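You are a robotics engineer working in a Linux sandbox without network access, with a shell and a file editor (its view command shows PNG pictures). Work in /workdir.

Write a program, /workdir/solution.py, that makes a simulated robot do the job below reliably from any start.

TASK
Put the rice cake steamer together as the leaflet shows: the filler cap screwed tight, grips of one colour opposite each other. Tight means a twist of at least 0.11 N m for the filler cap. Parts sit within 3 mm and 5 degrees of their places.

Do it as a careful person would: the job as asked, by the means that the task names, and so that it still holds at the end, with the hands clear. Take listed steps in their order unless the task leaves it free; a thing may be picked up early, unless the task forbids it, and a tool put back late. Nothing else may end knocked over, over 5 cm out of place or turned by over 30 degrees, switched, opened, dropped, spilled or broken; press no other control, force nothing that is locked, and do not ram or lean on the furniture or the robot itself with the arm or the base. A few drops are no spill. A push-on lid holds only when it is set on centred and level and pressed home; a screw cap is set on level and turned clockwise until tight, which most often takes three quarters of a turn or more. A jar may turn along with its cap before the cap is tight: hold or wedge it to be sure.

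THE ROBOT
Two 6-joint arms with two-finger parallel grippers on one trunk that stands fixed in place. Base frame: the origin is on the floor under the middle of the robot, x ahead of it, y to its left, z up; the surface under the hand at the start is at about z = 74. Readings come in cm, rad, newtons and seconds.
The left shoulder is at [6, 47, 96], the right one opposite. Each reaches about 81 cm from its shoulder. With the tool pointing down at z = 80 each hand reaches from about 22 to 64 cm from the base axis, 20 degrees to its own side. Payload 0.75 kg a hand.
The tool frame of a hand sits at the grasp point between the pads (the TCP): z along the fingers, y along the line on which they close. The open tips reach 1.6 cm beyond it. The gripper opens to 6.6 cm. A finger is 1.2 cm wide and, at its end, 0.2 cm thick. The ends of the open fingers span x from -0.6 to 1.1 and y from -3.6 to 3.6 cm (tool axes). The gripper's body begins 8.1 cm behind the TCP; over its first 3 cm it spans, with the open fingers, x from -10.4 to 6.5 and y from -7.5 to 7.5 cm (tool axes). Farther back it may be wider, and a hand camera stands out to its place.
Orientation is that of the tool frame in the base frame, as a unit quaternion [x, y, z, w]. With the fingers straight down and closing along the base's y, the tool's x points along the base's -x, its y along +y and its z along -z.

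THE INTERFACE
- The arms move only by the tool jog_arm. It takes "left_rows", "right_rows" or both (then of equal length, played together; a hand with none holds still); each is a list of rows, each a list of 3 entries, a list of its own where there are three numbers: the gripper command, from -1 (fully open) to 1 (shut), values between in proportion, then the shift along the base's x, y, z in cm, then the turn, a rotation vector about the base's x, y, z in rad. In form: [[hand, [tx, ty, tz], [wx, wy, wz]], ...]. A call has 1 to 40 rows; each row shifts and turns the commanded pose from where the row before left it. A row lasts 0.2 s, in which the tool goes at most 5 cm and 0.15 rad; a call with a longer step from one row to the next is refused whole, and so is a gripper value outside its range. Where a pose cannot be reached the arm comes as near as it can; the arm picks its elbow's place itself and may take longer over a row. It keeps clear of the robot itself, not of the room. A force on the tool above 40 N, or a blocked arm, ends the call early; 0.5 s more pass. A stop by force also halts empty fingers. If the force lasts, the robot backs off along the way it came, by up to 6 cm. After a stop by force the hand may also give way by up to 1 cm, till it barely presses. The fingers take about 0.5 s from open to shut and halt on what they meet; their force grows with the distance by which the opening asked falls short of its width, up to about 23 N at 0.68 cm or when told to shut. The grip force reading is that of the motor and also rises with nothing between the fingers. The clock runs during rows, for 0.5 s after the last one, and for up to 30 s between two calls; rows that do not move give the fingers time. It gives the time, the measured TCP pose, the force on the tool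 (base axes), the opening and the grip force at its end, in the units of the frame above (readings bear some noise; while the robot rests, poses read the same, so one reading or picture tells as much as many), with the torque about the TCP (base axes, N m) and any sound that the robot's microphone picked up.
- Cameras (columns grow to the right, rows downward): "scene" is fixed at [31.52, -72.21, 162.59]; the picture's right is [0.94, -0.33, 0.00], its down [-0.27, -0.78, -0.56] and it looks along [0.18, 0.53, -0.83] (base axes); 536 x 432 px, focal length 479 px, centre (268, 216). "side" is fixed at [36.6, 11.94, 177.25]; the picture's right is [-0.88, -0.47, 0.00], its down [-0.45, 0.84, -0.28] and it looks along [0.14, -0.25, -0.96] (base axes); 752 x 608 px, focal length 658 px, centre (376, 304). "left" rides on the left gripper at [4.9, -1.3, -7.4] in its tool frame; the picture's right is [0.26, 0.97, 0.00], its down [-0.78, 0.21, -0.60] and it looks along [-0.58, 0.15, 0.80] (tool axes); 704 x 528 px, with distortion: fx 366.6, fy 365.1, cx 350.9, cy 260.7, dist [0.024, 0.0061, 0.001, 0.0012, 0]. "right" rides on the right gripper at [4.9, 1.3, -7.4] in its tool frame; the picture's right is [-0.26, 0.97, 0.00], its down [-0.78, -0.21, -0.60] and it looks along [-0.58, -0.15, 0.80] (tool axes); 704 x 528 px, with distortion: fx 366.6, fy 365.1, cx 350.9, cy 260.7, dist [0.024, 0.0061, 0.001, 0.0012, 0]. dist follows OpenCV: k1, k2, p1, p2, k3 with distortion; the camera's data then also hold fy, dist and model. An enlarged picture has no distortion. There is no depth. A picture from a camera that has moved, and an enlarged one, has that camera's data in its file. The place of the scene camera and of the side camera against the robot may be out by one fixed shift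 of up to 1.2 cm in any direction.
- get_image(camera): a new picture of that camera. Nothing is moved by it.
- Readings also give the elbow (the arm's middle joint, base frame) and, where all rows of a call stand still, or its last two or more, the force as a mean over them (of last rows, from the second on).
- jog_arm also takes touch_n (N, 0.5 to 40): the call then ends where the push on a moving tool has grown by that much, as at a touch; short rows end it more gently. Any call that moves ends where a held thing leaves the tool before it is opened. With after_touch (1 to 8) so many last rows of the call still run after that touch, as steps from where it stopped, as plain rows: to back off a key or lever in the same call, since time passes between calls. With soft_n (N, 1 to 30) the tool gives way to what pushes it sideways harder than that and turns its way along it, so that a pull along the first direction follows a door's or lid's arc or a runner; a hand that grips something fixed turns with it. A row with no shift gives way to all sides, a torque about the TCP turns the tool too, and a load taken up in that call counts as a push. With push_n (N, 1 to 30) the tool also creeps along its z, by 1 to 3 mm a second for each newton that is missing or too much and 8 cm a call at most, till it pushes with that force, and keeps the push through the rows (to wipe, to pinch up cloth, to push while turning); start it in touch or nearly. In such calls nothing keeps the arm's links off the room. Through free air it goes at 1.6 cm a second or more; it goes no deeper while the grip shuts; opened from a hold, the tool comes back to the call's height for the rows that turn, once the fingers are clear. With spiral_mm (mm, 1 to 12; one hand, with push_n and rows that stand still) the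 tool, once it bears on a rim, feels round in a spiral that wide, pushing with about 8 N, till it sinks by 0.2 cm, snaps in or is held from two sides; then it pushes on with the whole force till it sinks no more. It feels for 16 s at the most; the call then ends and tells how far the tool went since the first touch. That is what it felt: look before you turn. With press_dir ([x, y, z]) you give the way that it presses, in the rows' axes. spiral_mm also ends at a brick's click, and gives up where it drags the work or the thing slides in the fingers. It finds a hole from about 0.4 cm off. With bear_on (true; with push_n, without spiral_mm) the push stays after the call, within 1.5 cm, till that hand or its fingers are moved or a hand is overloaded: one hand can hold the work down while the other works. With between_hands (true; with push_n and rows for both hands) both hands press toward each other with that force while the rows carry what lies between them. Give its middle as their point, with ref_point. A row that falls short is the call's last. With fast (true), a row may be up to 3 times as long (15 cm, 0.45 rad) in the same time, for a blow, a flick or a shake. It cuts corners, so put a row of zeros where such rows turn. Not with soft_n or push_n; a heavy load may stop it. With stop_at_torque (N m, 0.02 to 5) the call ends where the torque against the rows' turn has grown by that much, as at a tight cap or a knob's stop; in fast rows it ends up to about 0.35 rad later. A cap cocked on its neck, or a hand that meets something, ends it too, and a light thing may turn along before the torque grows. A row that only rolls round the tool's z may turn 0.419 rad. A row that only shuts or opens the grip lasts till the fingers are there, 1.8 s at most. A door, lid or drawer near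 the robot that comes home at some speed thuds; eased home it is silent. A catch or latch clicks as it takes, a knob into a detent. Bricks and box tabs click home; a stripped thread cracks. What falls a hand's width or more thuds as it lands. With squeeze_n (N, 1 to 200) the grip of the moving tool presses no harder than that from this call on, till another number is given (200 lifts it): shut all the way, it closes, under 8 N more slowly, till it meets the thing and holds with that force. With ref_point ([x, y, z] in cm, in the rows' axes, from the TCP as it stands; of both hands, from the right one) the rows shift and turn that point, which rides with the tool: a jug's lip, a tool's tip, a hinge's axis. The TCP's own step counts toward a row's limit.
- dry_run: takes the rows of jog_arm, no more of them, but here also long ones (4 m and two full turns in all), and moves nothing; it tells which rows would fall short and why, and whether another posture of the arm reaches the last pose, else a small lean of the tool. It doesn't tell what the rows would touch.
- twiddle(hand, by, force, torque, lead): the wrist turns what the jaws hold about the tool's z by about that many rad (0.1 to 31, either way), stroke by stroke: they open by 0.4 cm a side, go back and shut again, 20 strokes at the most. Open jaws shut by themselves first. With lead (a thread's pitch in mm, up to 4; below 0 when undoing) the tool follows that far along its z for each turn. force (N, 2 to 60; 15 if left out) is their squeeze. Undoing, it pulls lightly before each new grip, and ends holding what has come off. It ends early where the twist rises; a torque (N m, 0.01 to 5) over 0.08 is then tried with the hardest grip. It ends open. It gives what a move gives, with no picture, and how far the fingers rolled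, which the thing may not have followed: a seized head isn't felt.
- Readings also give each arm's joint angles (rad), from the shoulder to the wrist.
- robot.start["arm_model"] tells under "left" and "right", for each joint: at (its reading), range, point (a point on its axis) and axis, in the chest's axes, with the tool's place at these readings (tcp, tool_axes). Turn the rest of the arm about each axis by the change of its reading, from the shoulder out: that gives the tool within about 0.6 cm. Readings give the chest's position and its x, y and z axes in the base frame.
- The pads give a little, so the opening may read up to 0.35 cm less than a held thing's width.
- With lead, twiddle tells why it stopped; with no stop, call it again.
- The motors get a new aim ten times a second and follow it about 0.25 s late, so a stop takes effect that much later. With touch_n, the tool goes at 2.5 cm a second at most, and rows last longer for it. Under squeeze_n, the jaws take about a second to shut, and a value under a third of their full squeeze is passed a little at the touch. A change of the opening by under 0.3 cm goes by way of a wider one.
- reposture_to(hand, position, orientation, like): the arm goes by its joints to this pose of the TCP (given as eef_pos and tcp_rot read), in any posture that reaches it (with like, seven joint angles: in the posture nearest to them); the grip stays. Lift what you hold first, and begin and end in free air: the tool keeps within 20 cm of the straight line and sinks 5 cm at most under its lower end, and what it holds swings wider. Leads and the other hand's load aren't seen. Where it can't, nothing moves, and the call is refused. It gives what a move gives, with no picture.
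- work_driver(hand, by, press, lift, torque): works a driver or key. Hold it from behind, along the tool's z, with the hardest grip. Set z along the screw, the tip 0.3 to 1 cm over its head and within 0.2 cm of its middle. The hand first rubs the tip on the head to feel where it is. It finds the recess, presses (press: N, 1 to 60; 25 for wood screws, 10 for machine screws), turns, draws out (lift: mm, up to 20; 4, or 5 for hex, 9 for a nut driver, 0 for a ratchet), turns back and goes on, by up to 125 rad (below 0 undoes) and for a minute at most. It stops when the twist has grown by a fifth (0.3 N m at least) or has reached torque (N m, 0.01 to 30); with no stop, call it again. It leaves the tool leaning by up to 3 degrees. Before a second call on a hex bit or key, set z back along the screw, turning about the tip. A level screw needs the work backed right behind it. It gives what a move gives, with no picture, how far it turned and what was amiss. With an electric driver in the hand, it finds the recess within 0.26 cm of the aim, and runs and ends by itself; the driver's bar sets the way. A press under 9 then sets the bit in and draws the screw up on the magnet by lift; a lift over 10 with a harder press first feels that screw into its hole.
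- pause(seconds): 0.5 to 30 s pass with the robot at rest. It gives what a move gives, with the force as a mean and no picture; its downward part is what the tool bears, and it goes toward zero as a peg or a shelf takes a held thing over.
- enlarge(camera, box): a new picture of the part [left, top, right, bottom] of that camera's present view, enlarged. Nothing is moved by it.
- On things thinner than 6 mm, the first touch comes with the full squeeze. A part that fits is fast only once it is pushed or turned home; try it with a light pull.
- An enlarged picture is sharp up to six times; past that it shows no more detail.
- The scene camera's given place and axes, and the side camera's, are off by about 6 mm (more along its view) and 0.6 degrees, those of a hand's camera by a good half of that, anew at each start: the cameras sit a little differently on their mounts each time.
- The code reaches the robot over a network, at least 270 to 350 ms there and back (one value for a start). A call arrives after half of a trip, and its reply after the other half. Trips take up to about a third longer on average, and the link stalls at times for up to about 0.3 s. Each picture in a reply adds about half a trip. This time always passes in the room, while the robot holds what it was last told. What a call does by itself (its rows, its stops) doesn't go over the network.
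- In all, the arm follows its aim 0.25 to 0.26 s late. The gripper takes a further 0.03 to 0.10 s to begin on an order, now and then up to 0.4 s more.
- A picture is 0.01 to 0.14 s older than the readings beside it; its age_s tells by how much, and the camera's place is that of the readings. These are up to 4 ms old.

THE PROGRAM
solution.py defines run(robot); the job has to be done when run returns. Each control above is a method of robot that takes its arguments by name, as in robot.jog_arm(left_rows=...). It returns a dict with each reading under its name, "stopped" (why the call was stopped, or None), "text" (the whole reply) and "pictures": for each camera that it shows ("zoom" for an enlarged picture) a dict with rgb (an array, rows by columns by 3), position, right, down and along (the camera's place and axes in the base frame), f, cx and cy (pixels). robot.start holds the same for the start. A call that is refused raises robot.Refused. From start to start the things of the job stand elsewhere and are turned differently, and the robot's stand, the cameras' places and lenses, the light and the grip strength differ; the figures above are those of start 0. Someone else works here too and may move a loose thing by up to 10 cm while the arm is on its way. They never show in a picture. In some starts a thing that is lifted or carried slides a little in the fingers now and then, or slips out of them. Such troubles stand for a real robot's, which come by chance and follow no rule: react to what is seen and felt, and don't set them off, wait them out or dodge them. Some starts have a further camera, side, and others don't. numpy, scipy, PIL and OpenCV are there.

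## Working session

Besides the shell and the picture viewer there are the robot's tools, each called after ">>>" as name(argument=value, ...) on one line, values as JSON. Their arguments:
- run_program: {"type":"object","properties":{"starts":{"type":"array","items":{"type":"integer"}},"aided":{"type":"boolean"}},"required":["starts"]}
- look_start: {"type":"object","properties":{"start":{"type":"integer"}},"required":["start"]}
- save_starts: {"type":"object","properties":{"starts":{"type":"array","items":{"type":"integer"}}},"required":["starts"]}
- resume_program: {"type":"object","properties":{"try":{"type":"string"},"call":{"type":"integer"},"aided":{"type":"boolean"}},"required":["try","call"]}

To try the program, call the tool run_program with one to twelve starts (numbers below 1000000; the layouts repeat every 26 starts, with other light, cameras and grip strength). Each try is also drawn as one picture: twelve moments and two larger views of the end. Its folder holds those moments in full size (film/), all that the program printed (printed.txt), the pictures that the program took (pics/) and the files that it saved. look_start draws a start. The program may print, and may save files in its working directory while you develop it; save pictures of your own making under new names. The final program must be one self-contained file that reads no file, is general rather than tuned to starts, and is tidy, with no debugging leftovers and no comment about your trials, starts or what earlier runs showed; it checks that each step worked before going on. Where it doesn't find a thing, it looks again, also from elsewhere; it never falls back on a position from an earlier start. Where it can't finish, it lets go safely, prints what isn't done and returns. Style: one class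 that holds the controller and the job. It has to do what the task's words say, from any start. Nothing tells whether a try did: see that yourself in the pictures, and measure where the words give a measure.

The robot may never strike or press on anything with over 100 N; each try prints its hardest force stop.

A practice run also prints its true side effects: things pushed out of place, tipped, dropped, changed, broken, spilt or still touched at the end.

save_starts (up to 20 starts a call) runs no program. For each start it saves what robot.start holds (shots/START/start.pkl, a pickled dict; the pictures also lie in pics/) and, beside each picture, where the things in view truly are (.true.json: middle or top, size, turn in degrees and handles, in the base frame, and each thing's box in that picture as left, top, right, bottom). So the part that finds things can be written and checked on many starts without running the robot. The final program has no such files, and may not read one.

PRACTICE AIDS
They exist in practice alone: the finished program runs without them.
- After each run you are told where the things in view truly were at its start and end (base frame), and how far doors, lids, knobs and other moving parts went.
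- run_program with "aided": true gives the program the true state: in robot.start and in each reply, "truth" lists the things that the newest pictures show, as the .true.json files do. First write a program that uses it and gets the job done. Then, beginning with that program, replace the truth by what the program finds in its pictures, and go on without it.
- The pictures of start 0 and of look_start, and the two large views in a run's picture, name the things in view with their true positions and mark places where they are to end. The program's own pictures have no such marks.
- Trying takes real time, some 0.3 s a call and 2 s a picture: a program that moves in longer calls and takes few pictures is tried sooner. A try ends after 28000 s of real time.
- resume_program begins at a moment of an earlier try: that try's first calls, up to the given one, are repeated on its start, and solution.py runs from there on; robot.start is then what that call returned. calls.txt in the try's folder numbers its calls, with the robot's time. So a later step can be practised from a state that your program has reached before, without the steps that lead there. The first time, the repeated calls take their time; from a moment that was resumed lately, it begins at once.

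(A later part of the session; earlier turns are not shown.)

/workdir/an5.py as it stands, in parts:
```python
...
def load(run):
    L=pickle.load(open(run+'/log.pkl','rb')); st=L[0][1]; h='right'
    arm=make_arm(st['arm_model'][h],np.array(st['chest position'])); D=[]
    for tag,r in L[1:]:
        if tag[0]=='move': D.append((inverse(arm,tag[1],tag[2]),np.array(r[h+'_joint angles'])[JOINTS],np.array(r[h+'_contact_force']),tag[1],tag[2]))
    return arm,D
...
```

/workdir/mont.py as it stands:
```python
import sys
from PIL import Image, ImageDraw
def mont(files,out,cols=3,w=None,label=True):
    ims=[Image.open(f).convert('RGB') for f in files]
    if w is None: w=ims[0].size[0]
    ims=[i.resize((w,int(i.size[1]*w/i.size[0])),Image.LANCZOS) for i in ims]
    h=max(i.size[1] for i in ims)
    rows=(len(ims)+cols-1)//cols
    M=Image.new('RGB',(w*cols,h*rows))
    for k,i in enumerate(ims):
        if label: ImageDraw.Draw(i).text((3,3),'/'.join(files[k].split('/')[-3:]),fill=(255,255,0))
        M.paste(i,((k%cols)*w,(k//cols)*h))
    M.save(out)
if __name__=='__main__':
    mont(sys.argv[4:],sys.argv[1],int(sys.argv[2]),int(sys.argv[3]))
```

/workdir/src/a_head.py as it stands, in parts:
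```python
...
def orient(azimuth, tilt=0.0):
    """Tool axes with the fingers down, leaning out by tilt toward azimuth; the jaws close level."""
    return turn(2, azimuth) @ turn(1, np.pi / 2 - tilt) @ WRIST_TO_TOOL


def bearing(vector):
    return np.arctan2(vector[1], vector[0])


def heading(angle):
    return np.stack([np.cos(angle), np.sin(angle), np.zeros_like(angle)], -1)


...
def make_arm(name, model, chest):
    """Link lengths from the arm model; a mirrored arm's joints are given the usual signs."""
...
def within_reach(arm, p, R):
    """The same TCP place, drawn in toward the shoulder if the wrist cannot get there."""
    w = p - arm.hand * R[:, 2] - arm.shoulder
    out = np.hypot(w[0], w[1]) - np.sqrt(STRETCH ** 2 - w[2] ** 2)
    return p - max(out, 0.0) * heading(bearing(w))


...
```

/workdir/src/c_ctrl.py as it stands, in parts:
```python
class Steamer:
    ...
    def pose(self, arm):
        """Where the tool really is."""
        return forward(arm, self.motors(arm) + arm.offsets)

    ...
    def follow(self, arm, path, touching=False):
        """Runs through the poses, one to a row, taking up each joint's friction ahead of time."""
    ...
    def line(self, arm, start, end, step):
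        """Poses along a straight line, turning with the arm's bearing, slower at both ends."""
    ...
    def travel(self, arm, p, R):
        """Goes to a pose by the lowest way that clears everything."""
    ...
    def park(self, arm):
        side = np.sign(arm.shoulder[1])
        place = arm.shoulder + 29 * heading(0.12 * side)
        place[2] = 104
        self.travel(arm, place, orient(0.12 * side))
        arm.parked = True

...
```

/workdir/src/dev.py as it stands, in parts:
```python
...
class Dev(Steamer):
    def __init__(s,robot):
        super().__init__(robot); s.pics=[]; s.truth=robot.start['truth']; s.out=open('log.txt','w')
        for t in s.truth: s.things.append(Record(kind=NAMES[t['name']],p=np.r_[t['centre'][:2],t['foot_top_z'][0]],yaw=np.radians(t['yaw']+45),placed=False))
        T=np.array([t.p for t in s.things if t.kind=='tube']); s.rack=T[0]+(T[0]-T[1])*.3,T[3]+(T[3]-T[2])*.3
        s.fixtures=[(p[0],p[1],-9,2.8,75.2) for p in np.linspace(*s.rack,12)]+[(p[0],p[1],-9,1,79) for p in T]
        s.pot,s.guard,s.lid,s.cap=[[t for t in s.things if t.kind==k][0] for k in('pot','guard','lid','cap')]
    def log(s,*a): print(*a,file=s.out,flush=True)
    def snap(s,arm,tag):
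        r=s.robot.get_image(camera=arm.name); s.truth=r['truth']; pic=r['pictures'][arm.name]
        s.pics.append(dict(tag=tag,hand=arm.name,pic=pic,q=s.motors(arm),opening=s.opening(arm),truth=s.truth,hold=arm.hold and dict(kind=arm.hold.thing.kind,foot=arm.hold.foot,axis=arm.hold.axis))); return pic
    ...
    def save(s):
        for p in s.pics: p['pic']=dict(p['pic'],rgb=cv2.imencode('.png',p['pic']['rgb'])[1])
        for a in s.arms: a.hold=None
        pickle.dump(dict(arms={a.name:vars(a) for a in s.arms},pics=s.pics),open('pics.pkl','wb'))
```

View /workdir/tmp/m1.png

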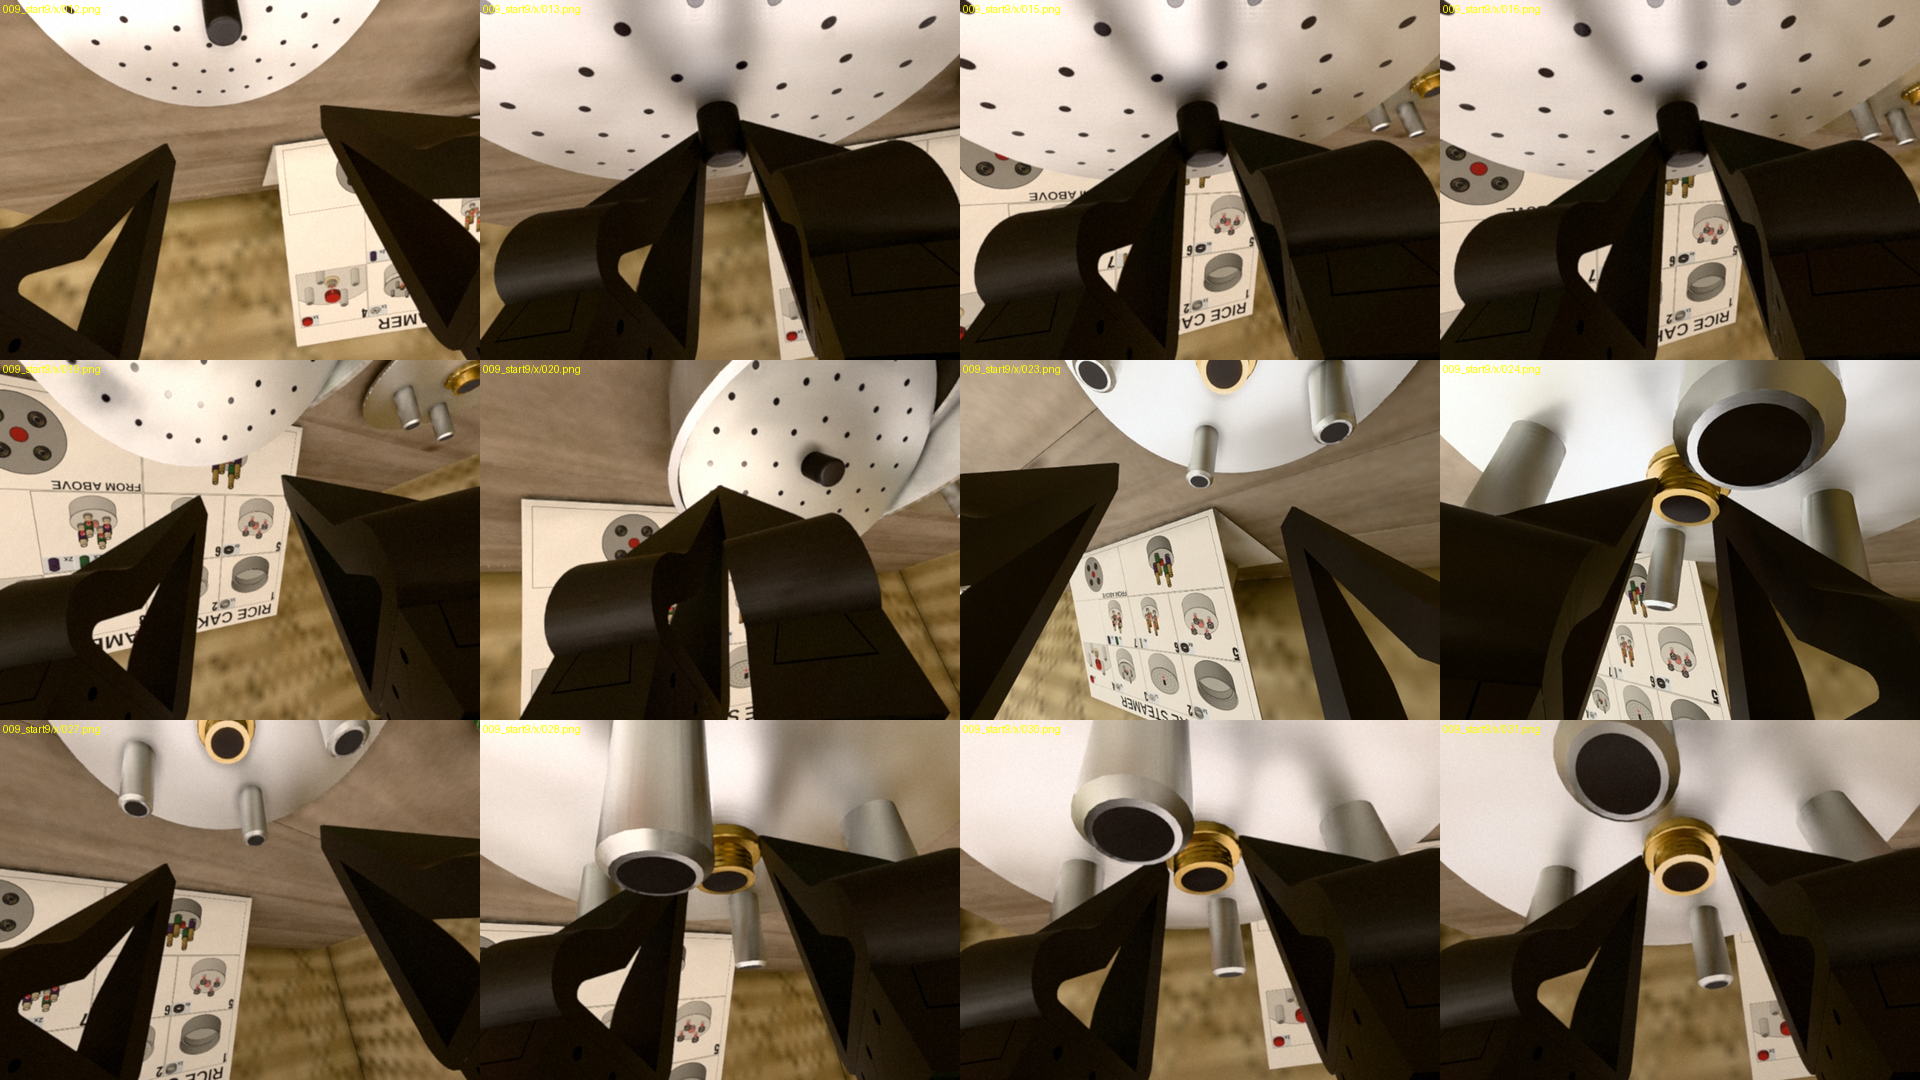

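View /workdir/tmp/m2.png

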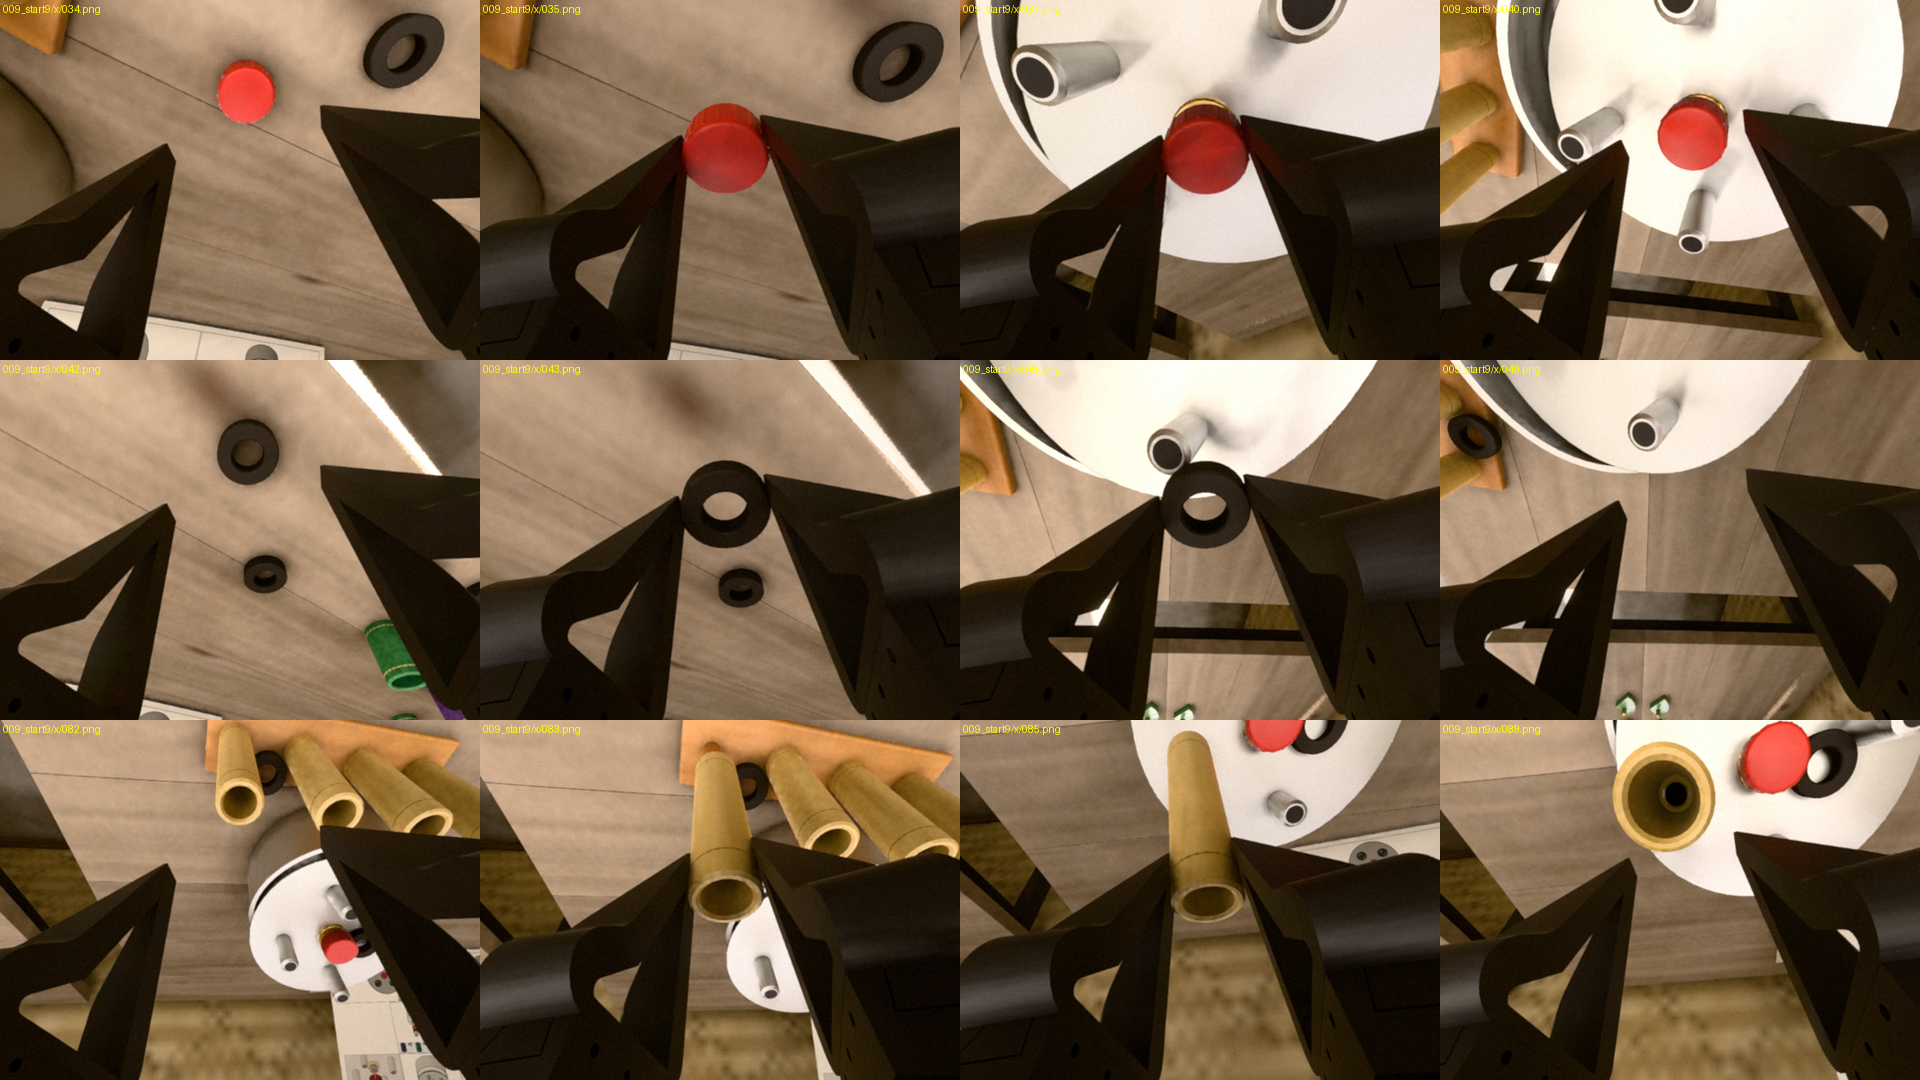

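View /workdir/tmp/m3.png

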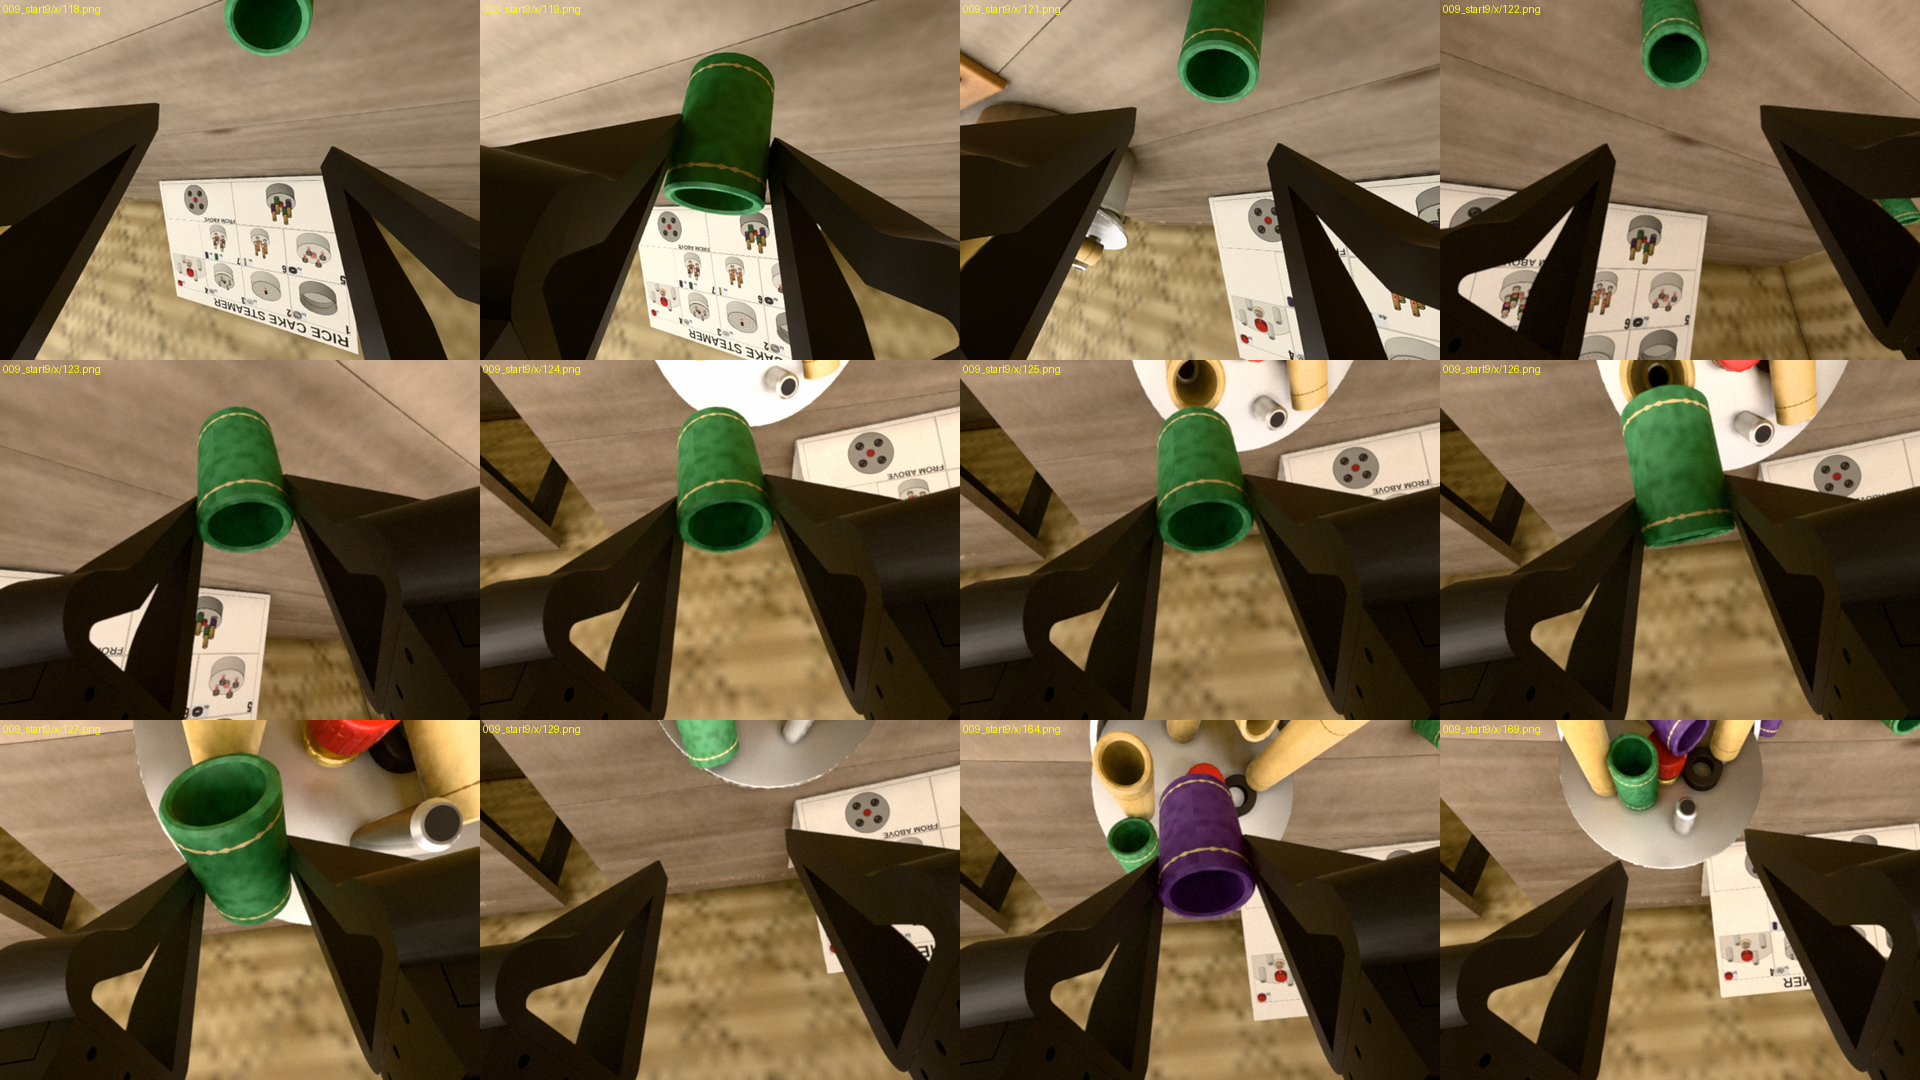

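```bash
cd /workdir; python mont.py tmp/m1.png 4 480 shots/{0,1,2,3,4,5,6,7,8,9,10,11}/pics/000_scene.png; python mont.py tmp/m2.png 4 480 shots/{0,1,2,3,4,5,6,7,8,9,10,11}/pics/000_left.png;  python plan0.py
```

```text
(no output)
```

View /workdir/tmp/m1.png

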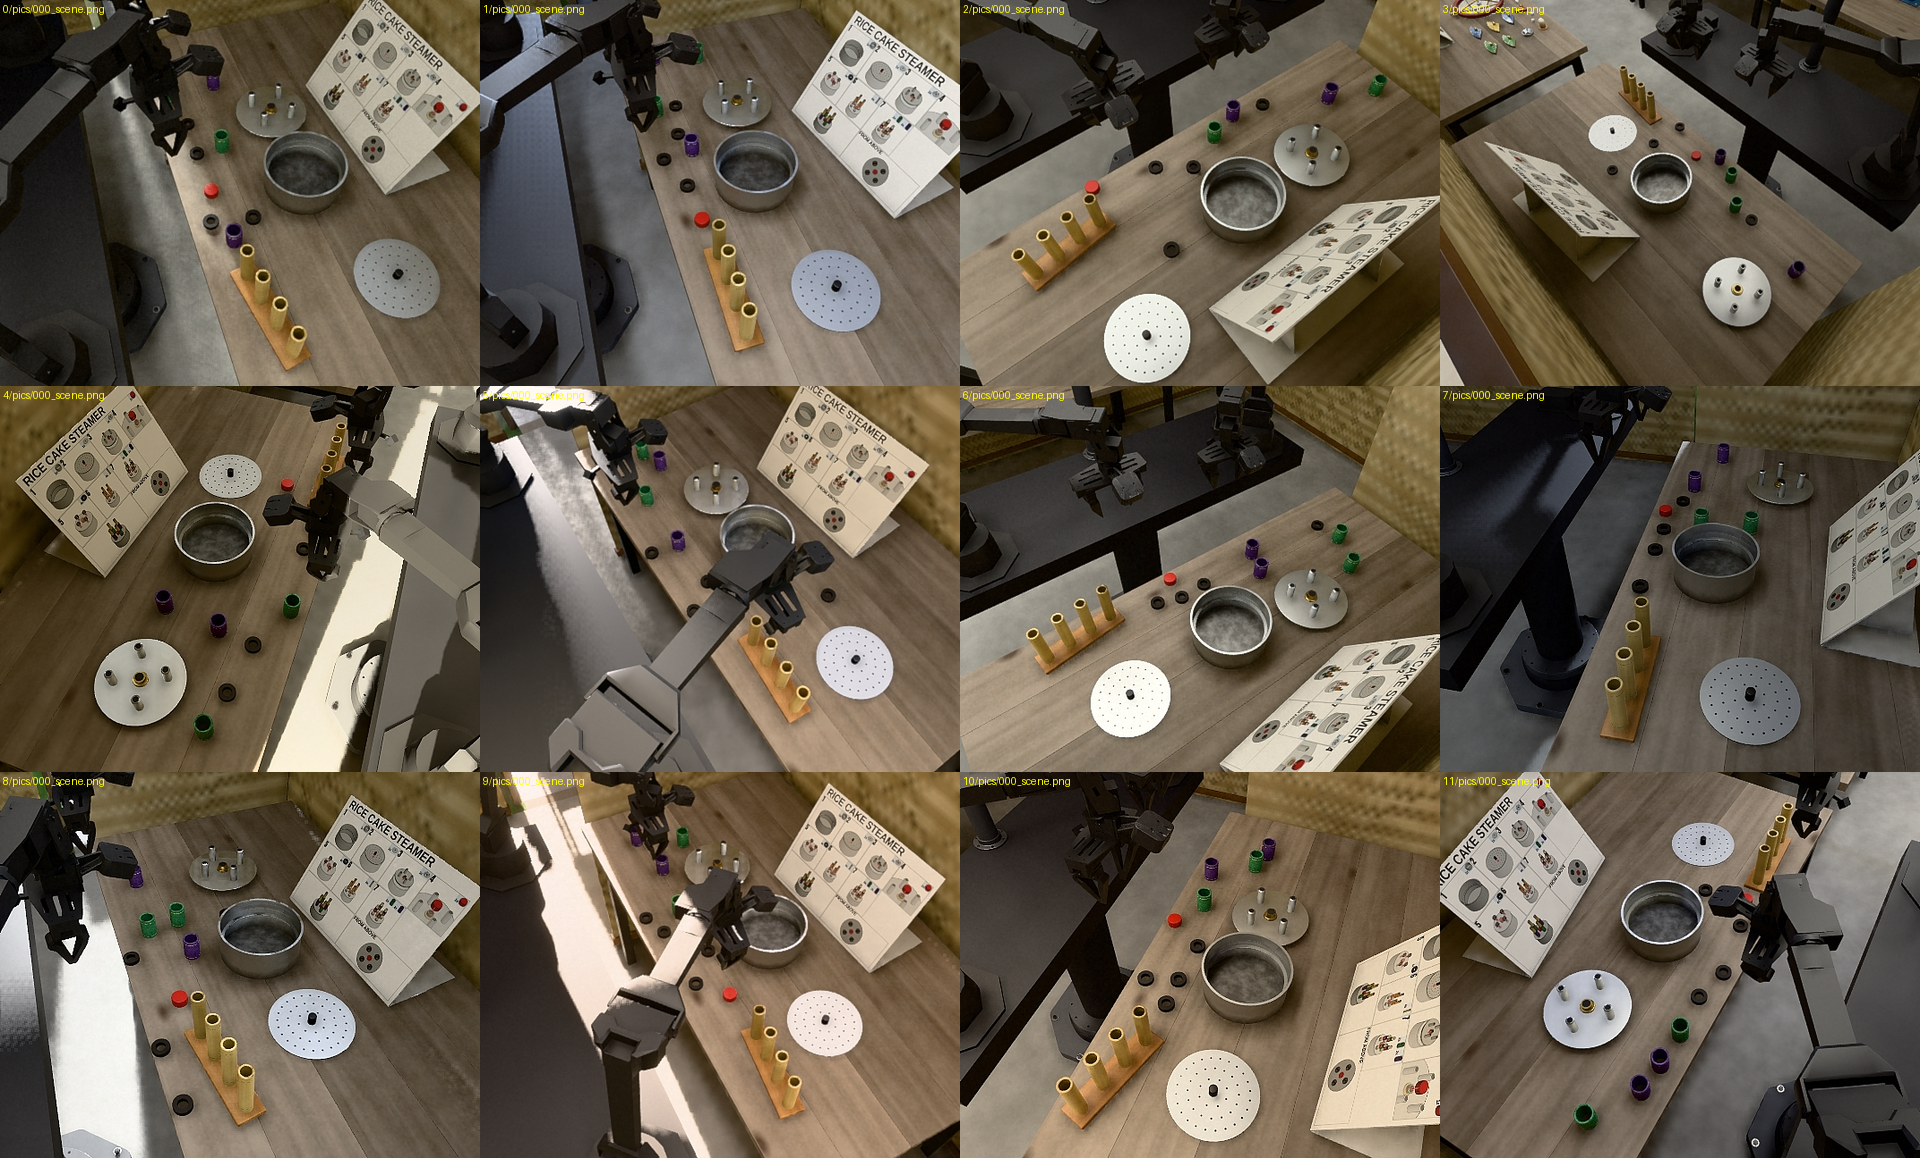

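View /workdir/tmp/m2.png

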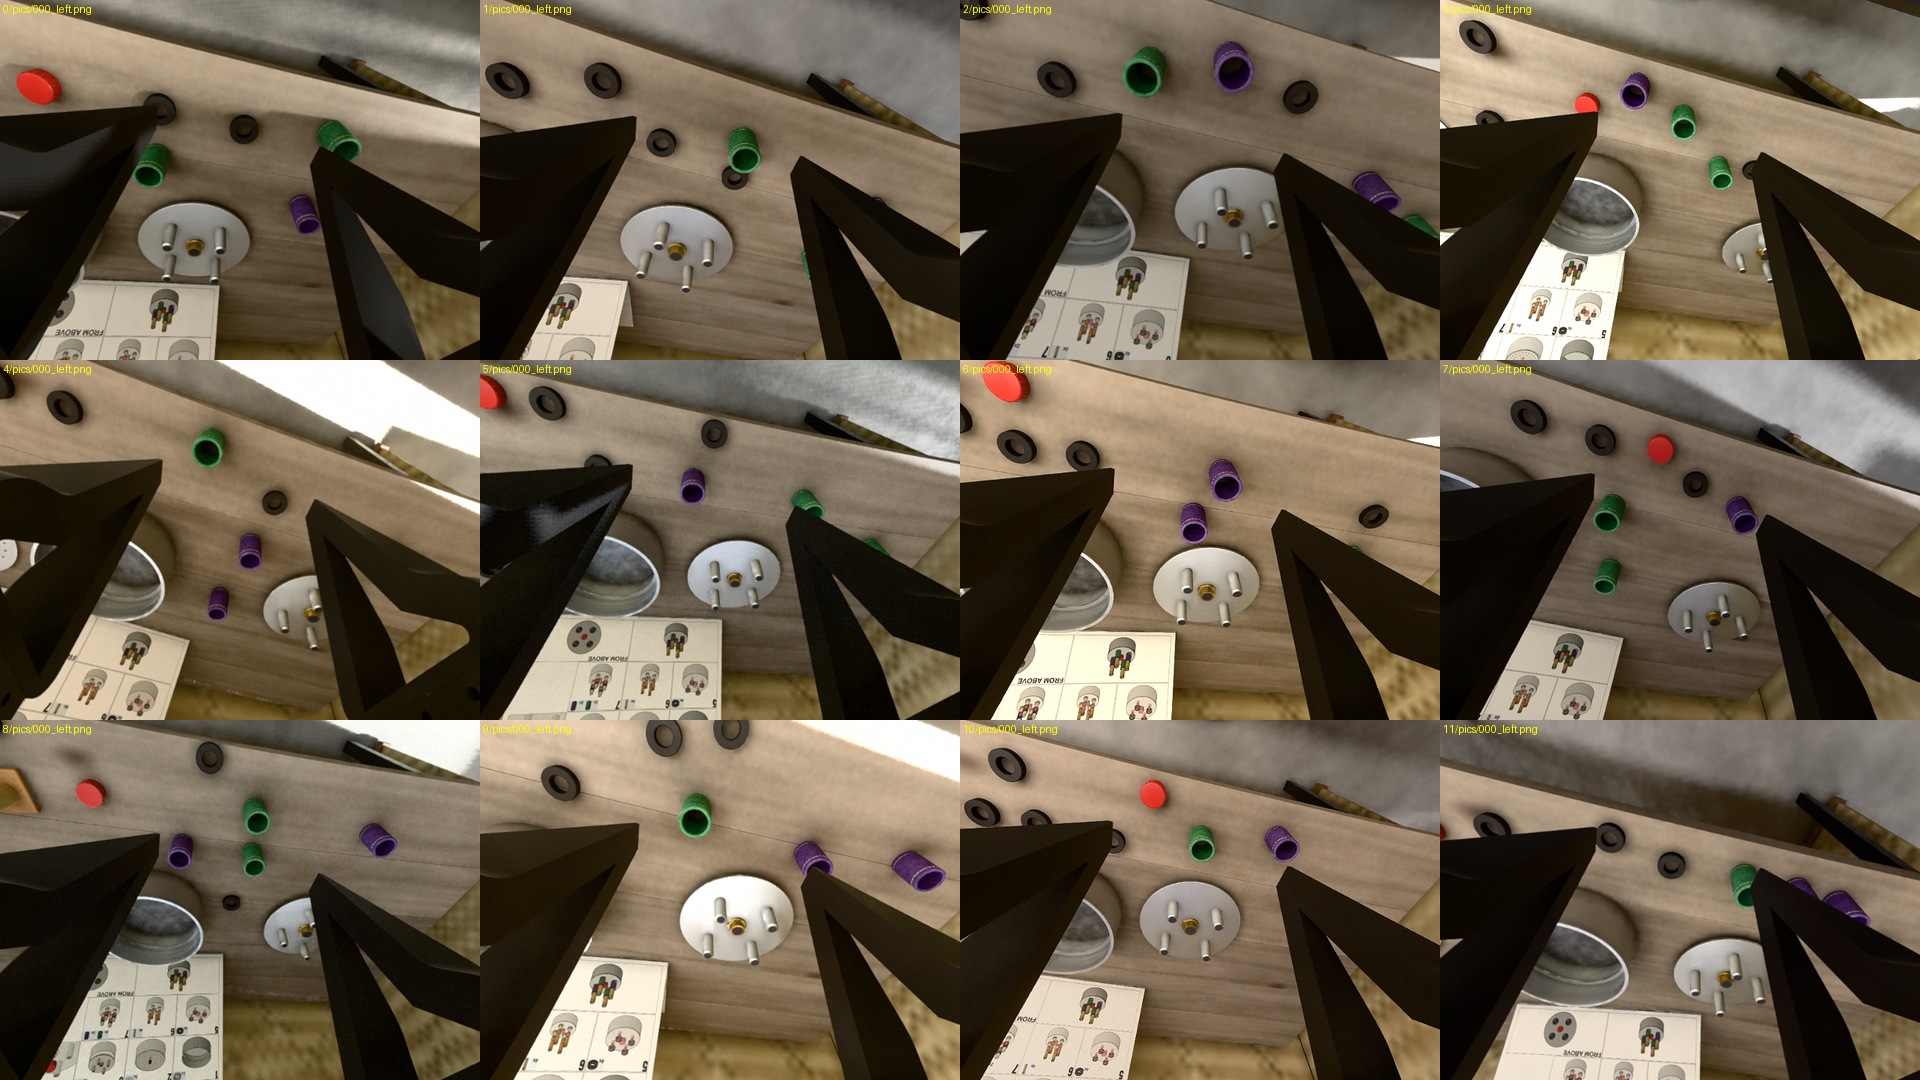

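View /workdir/tmp/lay.png

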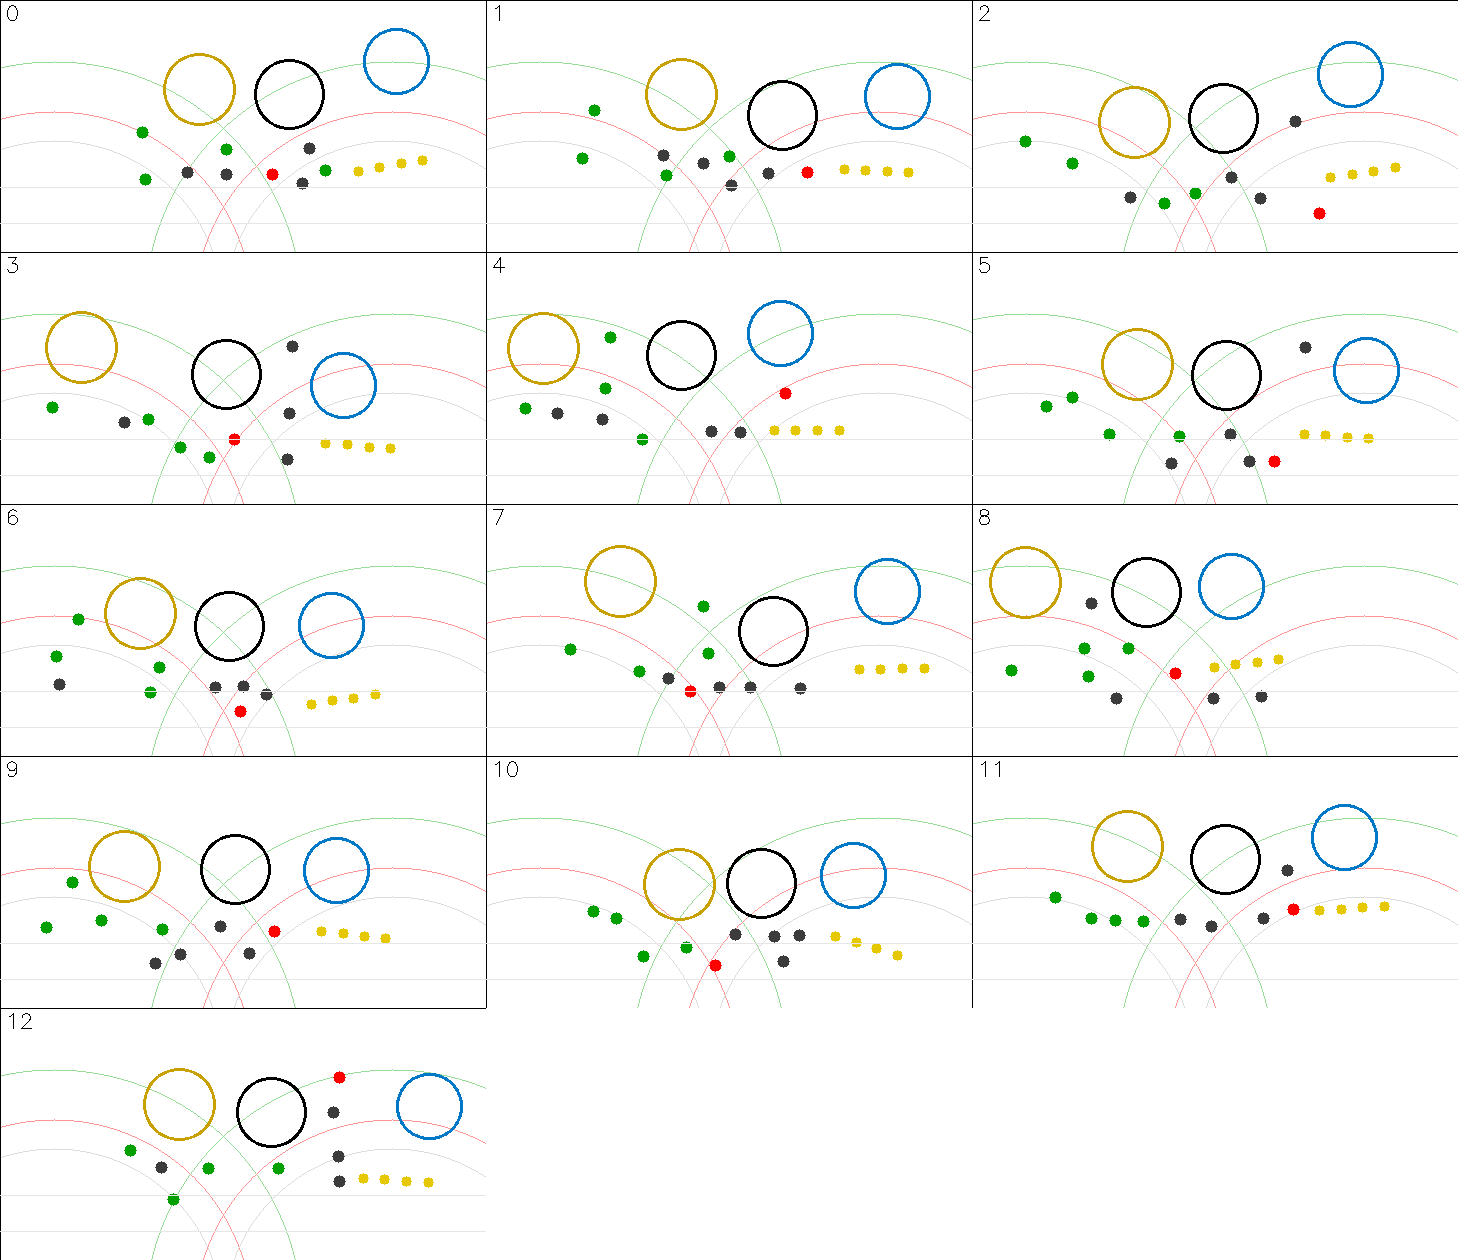

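```bash
cd /workdir; python - <<'E'
import pickle,numpy as np
exec(open('src/a_head.py').read())
np.set_printoptions(precision=3,suppress=True,linewidth=200)
for s in range(13):
    st=pickle.load(open(f'shots/{s}/start.pkl','rb'))
    A=[make_arm(n,st['arm_model'][n],np.array(st['chest position'])) for n in('left','right')]
    print(s,A[0].shoulder,A[1].shoulder,st['left_eef_pos'],st['right_eef_pos'],st['chest axes'][0])
print(A[0].limits.T,A[1].limits.T)
D=pickle.load(open('runs/009_start9/pics.pkl','rb'))
print(D['pics'][44]['truth'][:3]); print(D['arms']['right'])
import cv2; print(cv2.__version__)
E
grep -n "cal " runs/009_start*/log.txt | head
```

```text
0 [ 6.01 47.   96.01] [  6.01 -47.    96.01] [35.01, 5.36, 97.35] [34.98, -22.95, 107.65] [1.0, -0.0004, 0.0]
1 [ 6.02 47.01 95.99] [  6.02 -46.99  95.99] [34.84, 6.05, 97.32] [35.99, -21.35, 104.2] [1.0, -0.0004, 0.0]
2 [ 6.   47.   96.01] [  6.   -47.    96.01] [34.89, 5.52, 97.19] [37.32, -25.37, 100.91] [1.0, -0.0004, 0.0]
3 [ 6.01 47.01 96.01] [  6.01 -46.99  96.01] [27.77, 8.52, 106.33] [30.86, -17.37, 106.66] [1.0, -0.0004, 0.0]
4 [ 6.01 47.   96.01] [  6.01 -47.    96.01] [35.51, 22.13, 101.21] [35.06, -5.15, 101.84] [1.0, -0.0004, 0.0]
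5 [ 5.98 46.99 96.01] [  5.98 -47.01  96.01] [28.75, 3.49, 105.24] [37.83, -34.88, 103.61] [1.0, 0.0, 0.0]
6 [ 6.01 47.   96.  ] [  6.01 -47.    96.  ] [32.73, 13.5, 100.21] [32.18, -14.82, 105.17] [1.0, 0.0, 0.0]
7 [ 6.   47.02 96.  ] [  6.   -46.98  96.  ] [35.01, 5.35, 102.9] [35.31, -22.43, 106.35] [1.0, -0.0004, 0.0]
8 [ 6.   47.   95.98] [  6.   -47.    95.98] [34.64, 23.43, 106.83] [28.69, -4.18, 106.19] [1.0, 0.0, 0.0]
9 [ 5.99 47.   95.99] [  5.99 -47.    95.99] [37.93, 17.64, 100.45] [37.18, -19.25, 102.52] [1.0, -0.0004, 0.0]
10 [ 5.99 47.   95.98] [  5.99 -47.    95.98] [28.9, 2.38, 105.62] [33.88, -24.5, 106.83] [1.0, -0.0004, 0.0]
11 [ 5.99 47.   95.99] [  5.99 -47.    95.99] [35.12, 4.32, 97.28] [39.19, -27.99, 103.51] [1.0, -0.0004, 0.0]
12 [ 6.01 47.   96.  ] [  6.01 -47.    96.  ] [35.36, 0.86, 97.23] [36.1, -32.11, 99.85] [1.0, -0.0004, 0.0]
[[-3.054 -1.815  0.035 -3.054 -1.833 -3.054]
 [ 3.054  1.222  3.107  3.054  2.199  3.054]] [[-3.054 -1.815  0.035 -3.054 -1.833 -3.054]
 [ 3.054  1.222  3.107  3.054  2.199  3.054]]
[{'name': 'steamer pot', 'centre': [57.9, -33.0, 78.2], 'size': [19.4, 19.4, 8.5], 'yaw': 75.0, 'tilt': 0, 'foot_top_z': [74.0, 82.5]}, {'name': 'splash guard', 'centre': [58.1, -33.0, 81.2], 'size': [18.2, 18.2, 2.6], 'yaw': 96.0, 'tilt': 29, 'foot_top_z': [75.2, 87.3]}, {'name': 'steamer lid', 'centre': [59.3, -33.3, 85.2], 'size': [19.6, 19.6, 5.8], 'yaw': -116.0, 'tilt': 14, 'foot_top_z': [79.4, 91.0]}]
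{'name': 'right', 'shoulder': array([  5.99, -47.  ,  95.99]), 'upper': np.float64(30.589339646353917), 'fore': np.float64(29.999096653066072), 'hand': np.float64(19.970783660137123), 'rise': np.float64(1.3748522380956116), 'limits': array([[-3.054,  3.054],
       [-1.815,  1.222],
       [ 0.035,  3.107],
       [-3.054,  3.054],
       [-1.833,  2.199],
       [-3.054,  3.054]]), 'offsets': array([-0.012,  0.004, -0.004,  0.033,  0.007, -0.011]), 'friction': array([0.796, 1.001, 0.817, 0.5  , 0.721, 0.5  ]), 'lag': array([-1., -1.,  1.,  1.,  1., -1.]), 'grip': -0.6363636363636365, 'hold': None, 'parked': True, 'given_mount': (array([ 4.962,  1.3  , -7.431]), array([[-0.257, -0.774, -0.578],
       [ 0.966, -0.207, -0.152],
       [-0.002, -0.598,  0.802]])), 'mount': (array([ 5.195,  1.175, -8.201]), array([[-0.257, -0.773, -0.58 ],
       [ 0.966, -0.204, -0.156],
       [ 0.003, -0.6  ,  0.8  ]])), 'aim': (array([ 34.444, -50.644, 104.718]), array([[-0.994,  0.111,  0.026],
       [ 0.11 ,  0.993, -0.033],
       [-0.029, -0.03 , -0.999]]))}
4.12.0
runs/009_start6/log.txt:8:cal right 6 [-20.02  10.89 -14.57  54.49  23.43 -19.42] [ 0.03 -0.29 -0.32] [-7.36  3.02  0.22] 0.19310818614507616
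runs/009_start6/log.txt:16:cal left 6 [  4.21  23.   -26.7   -0.71  41.17  38.85] [-0.25  0.18 -0.17] [-0.23  8.85  0.64] 3.148936926918522
runs/009_start9/log.txt:8:cal right 5 [-11.95   4.48  -3.9   32.59   7.14 -10.77] [ 0.23 -0.13 -0.77] [ 5.39 -1.99  0.2 ] 0.3052173271509273
runs/009_start9/log.txt:16:cal left 6 [ -6.23  18.11 -26.16  18.91  29.57   4.15] [-0.16 -0.02  0.4 ] [ 1.43 -3.75  0.27] 0.4827855990112761
```

```bash
cd /workdir; cat > src/x4.py <<'E'
    def job(s):
        L,R=s.arms; s.fixtures.append((0,0,-9,1,0))
        s.park(R)
        for arm in (L,R):
            side=-np.sign(arm.shoulder[1])
            P=[(30,113,60,0,-8),(30,113,40,0,-8),(30,113,19,0,-8),(30,113,-2 if side<0 else -2,-10,-8)]+([(30,113,-24,0,-8)] if side>0 else [])
            P+=[(45,104,0 if side<0 else -12,-25,-10),(48,102,8,35,0),(42,108,22,-30,12),(48,102,36,30,-12),(46,104,52,-20,5)]
            for r,z,b,sw,t in P:
                b,sw,t=np.radians([b*side,sw*side,t]); p=arm.shoulder+r*heading(b); p[2]=z
                s.follow(arm,s.line(arm,s.pose(arm),(within_reach(arm,p,orient(b+sw,t)),orient(b+sw,t)),3.0)); s.snap(arm,'survey')
            for th,views in ((s.pot,((16,100,0,0),(13,96,.5,.2))),(s.lid,((14,96,0,0),(10,92,-.4,.3)) if arm is L else ()),(s.guard,((12,97,0,0),(10,95,1.0,0),(10,95,-1.0,0),(7,91,0,.5),(8,91,.5,.25),(8,91,-.5,.25)) if arm is R else ())):
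                az=bearing(th.p-arm.shoulder)
                for back,z,swing,tilt in views:
                    Q=orient(az+swing,tilt); p=th.p-back*heading(az); p[2]=z
                    s.travel(arm,within_reach(arm,p,Q)-1.5*heading(az),Q); s.snap(arm,'near '+th.kind)
            s.park(arm)
def run(robot):
    d=Dev(robot)
    try: d.job()
    except Exception:
        import traceback; d.log(traceback.format_exc()); print(traceback.format_exc()[-500:])
    d.save()
E
python - <<'E'
s=open('/workdir/src/dev.py').read()
s=s.replace("T=np.array([t.p for t in s.things if t.kind=='tube']); s.rack=T[0]+(T[0]-T[1])*.3,T[3]+(T[3]-T[2])*.3","T=np.array([t.p for t in s.things if t.kind=='tube']); s.rack=T[0]+(T[0]-T[1])*.3,T[-1]+(T[-1]-T[-2])*.3")
s=s.replace("s.pot,s.guard,s.lid,s.cap=[[t for t in s.things if t.kind==k][0] for k in('pot','guard','lid','cap')]","s.pot,s.guard,s.lid=[[t for t in s.things if t.kind==k][0] for k in('pot','guard','lid')]")
open('/workdir/src/dev.py','w').write(s)
E
cat src/a_head.py src/c_ctrl.py src/dev.py src/x4.py > solution.py; python -c "import ast;ast.parse(open('/workdir/solution.py').read())"
```

```text
(no output)
```

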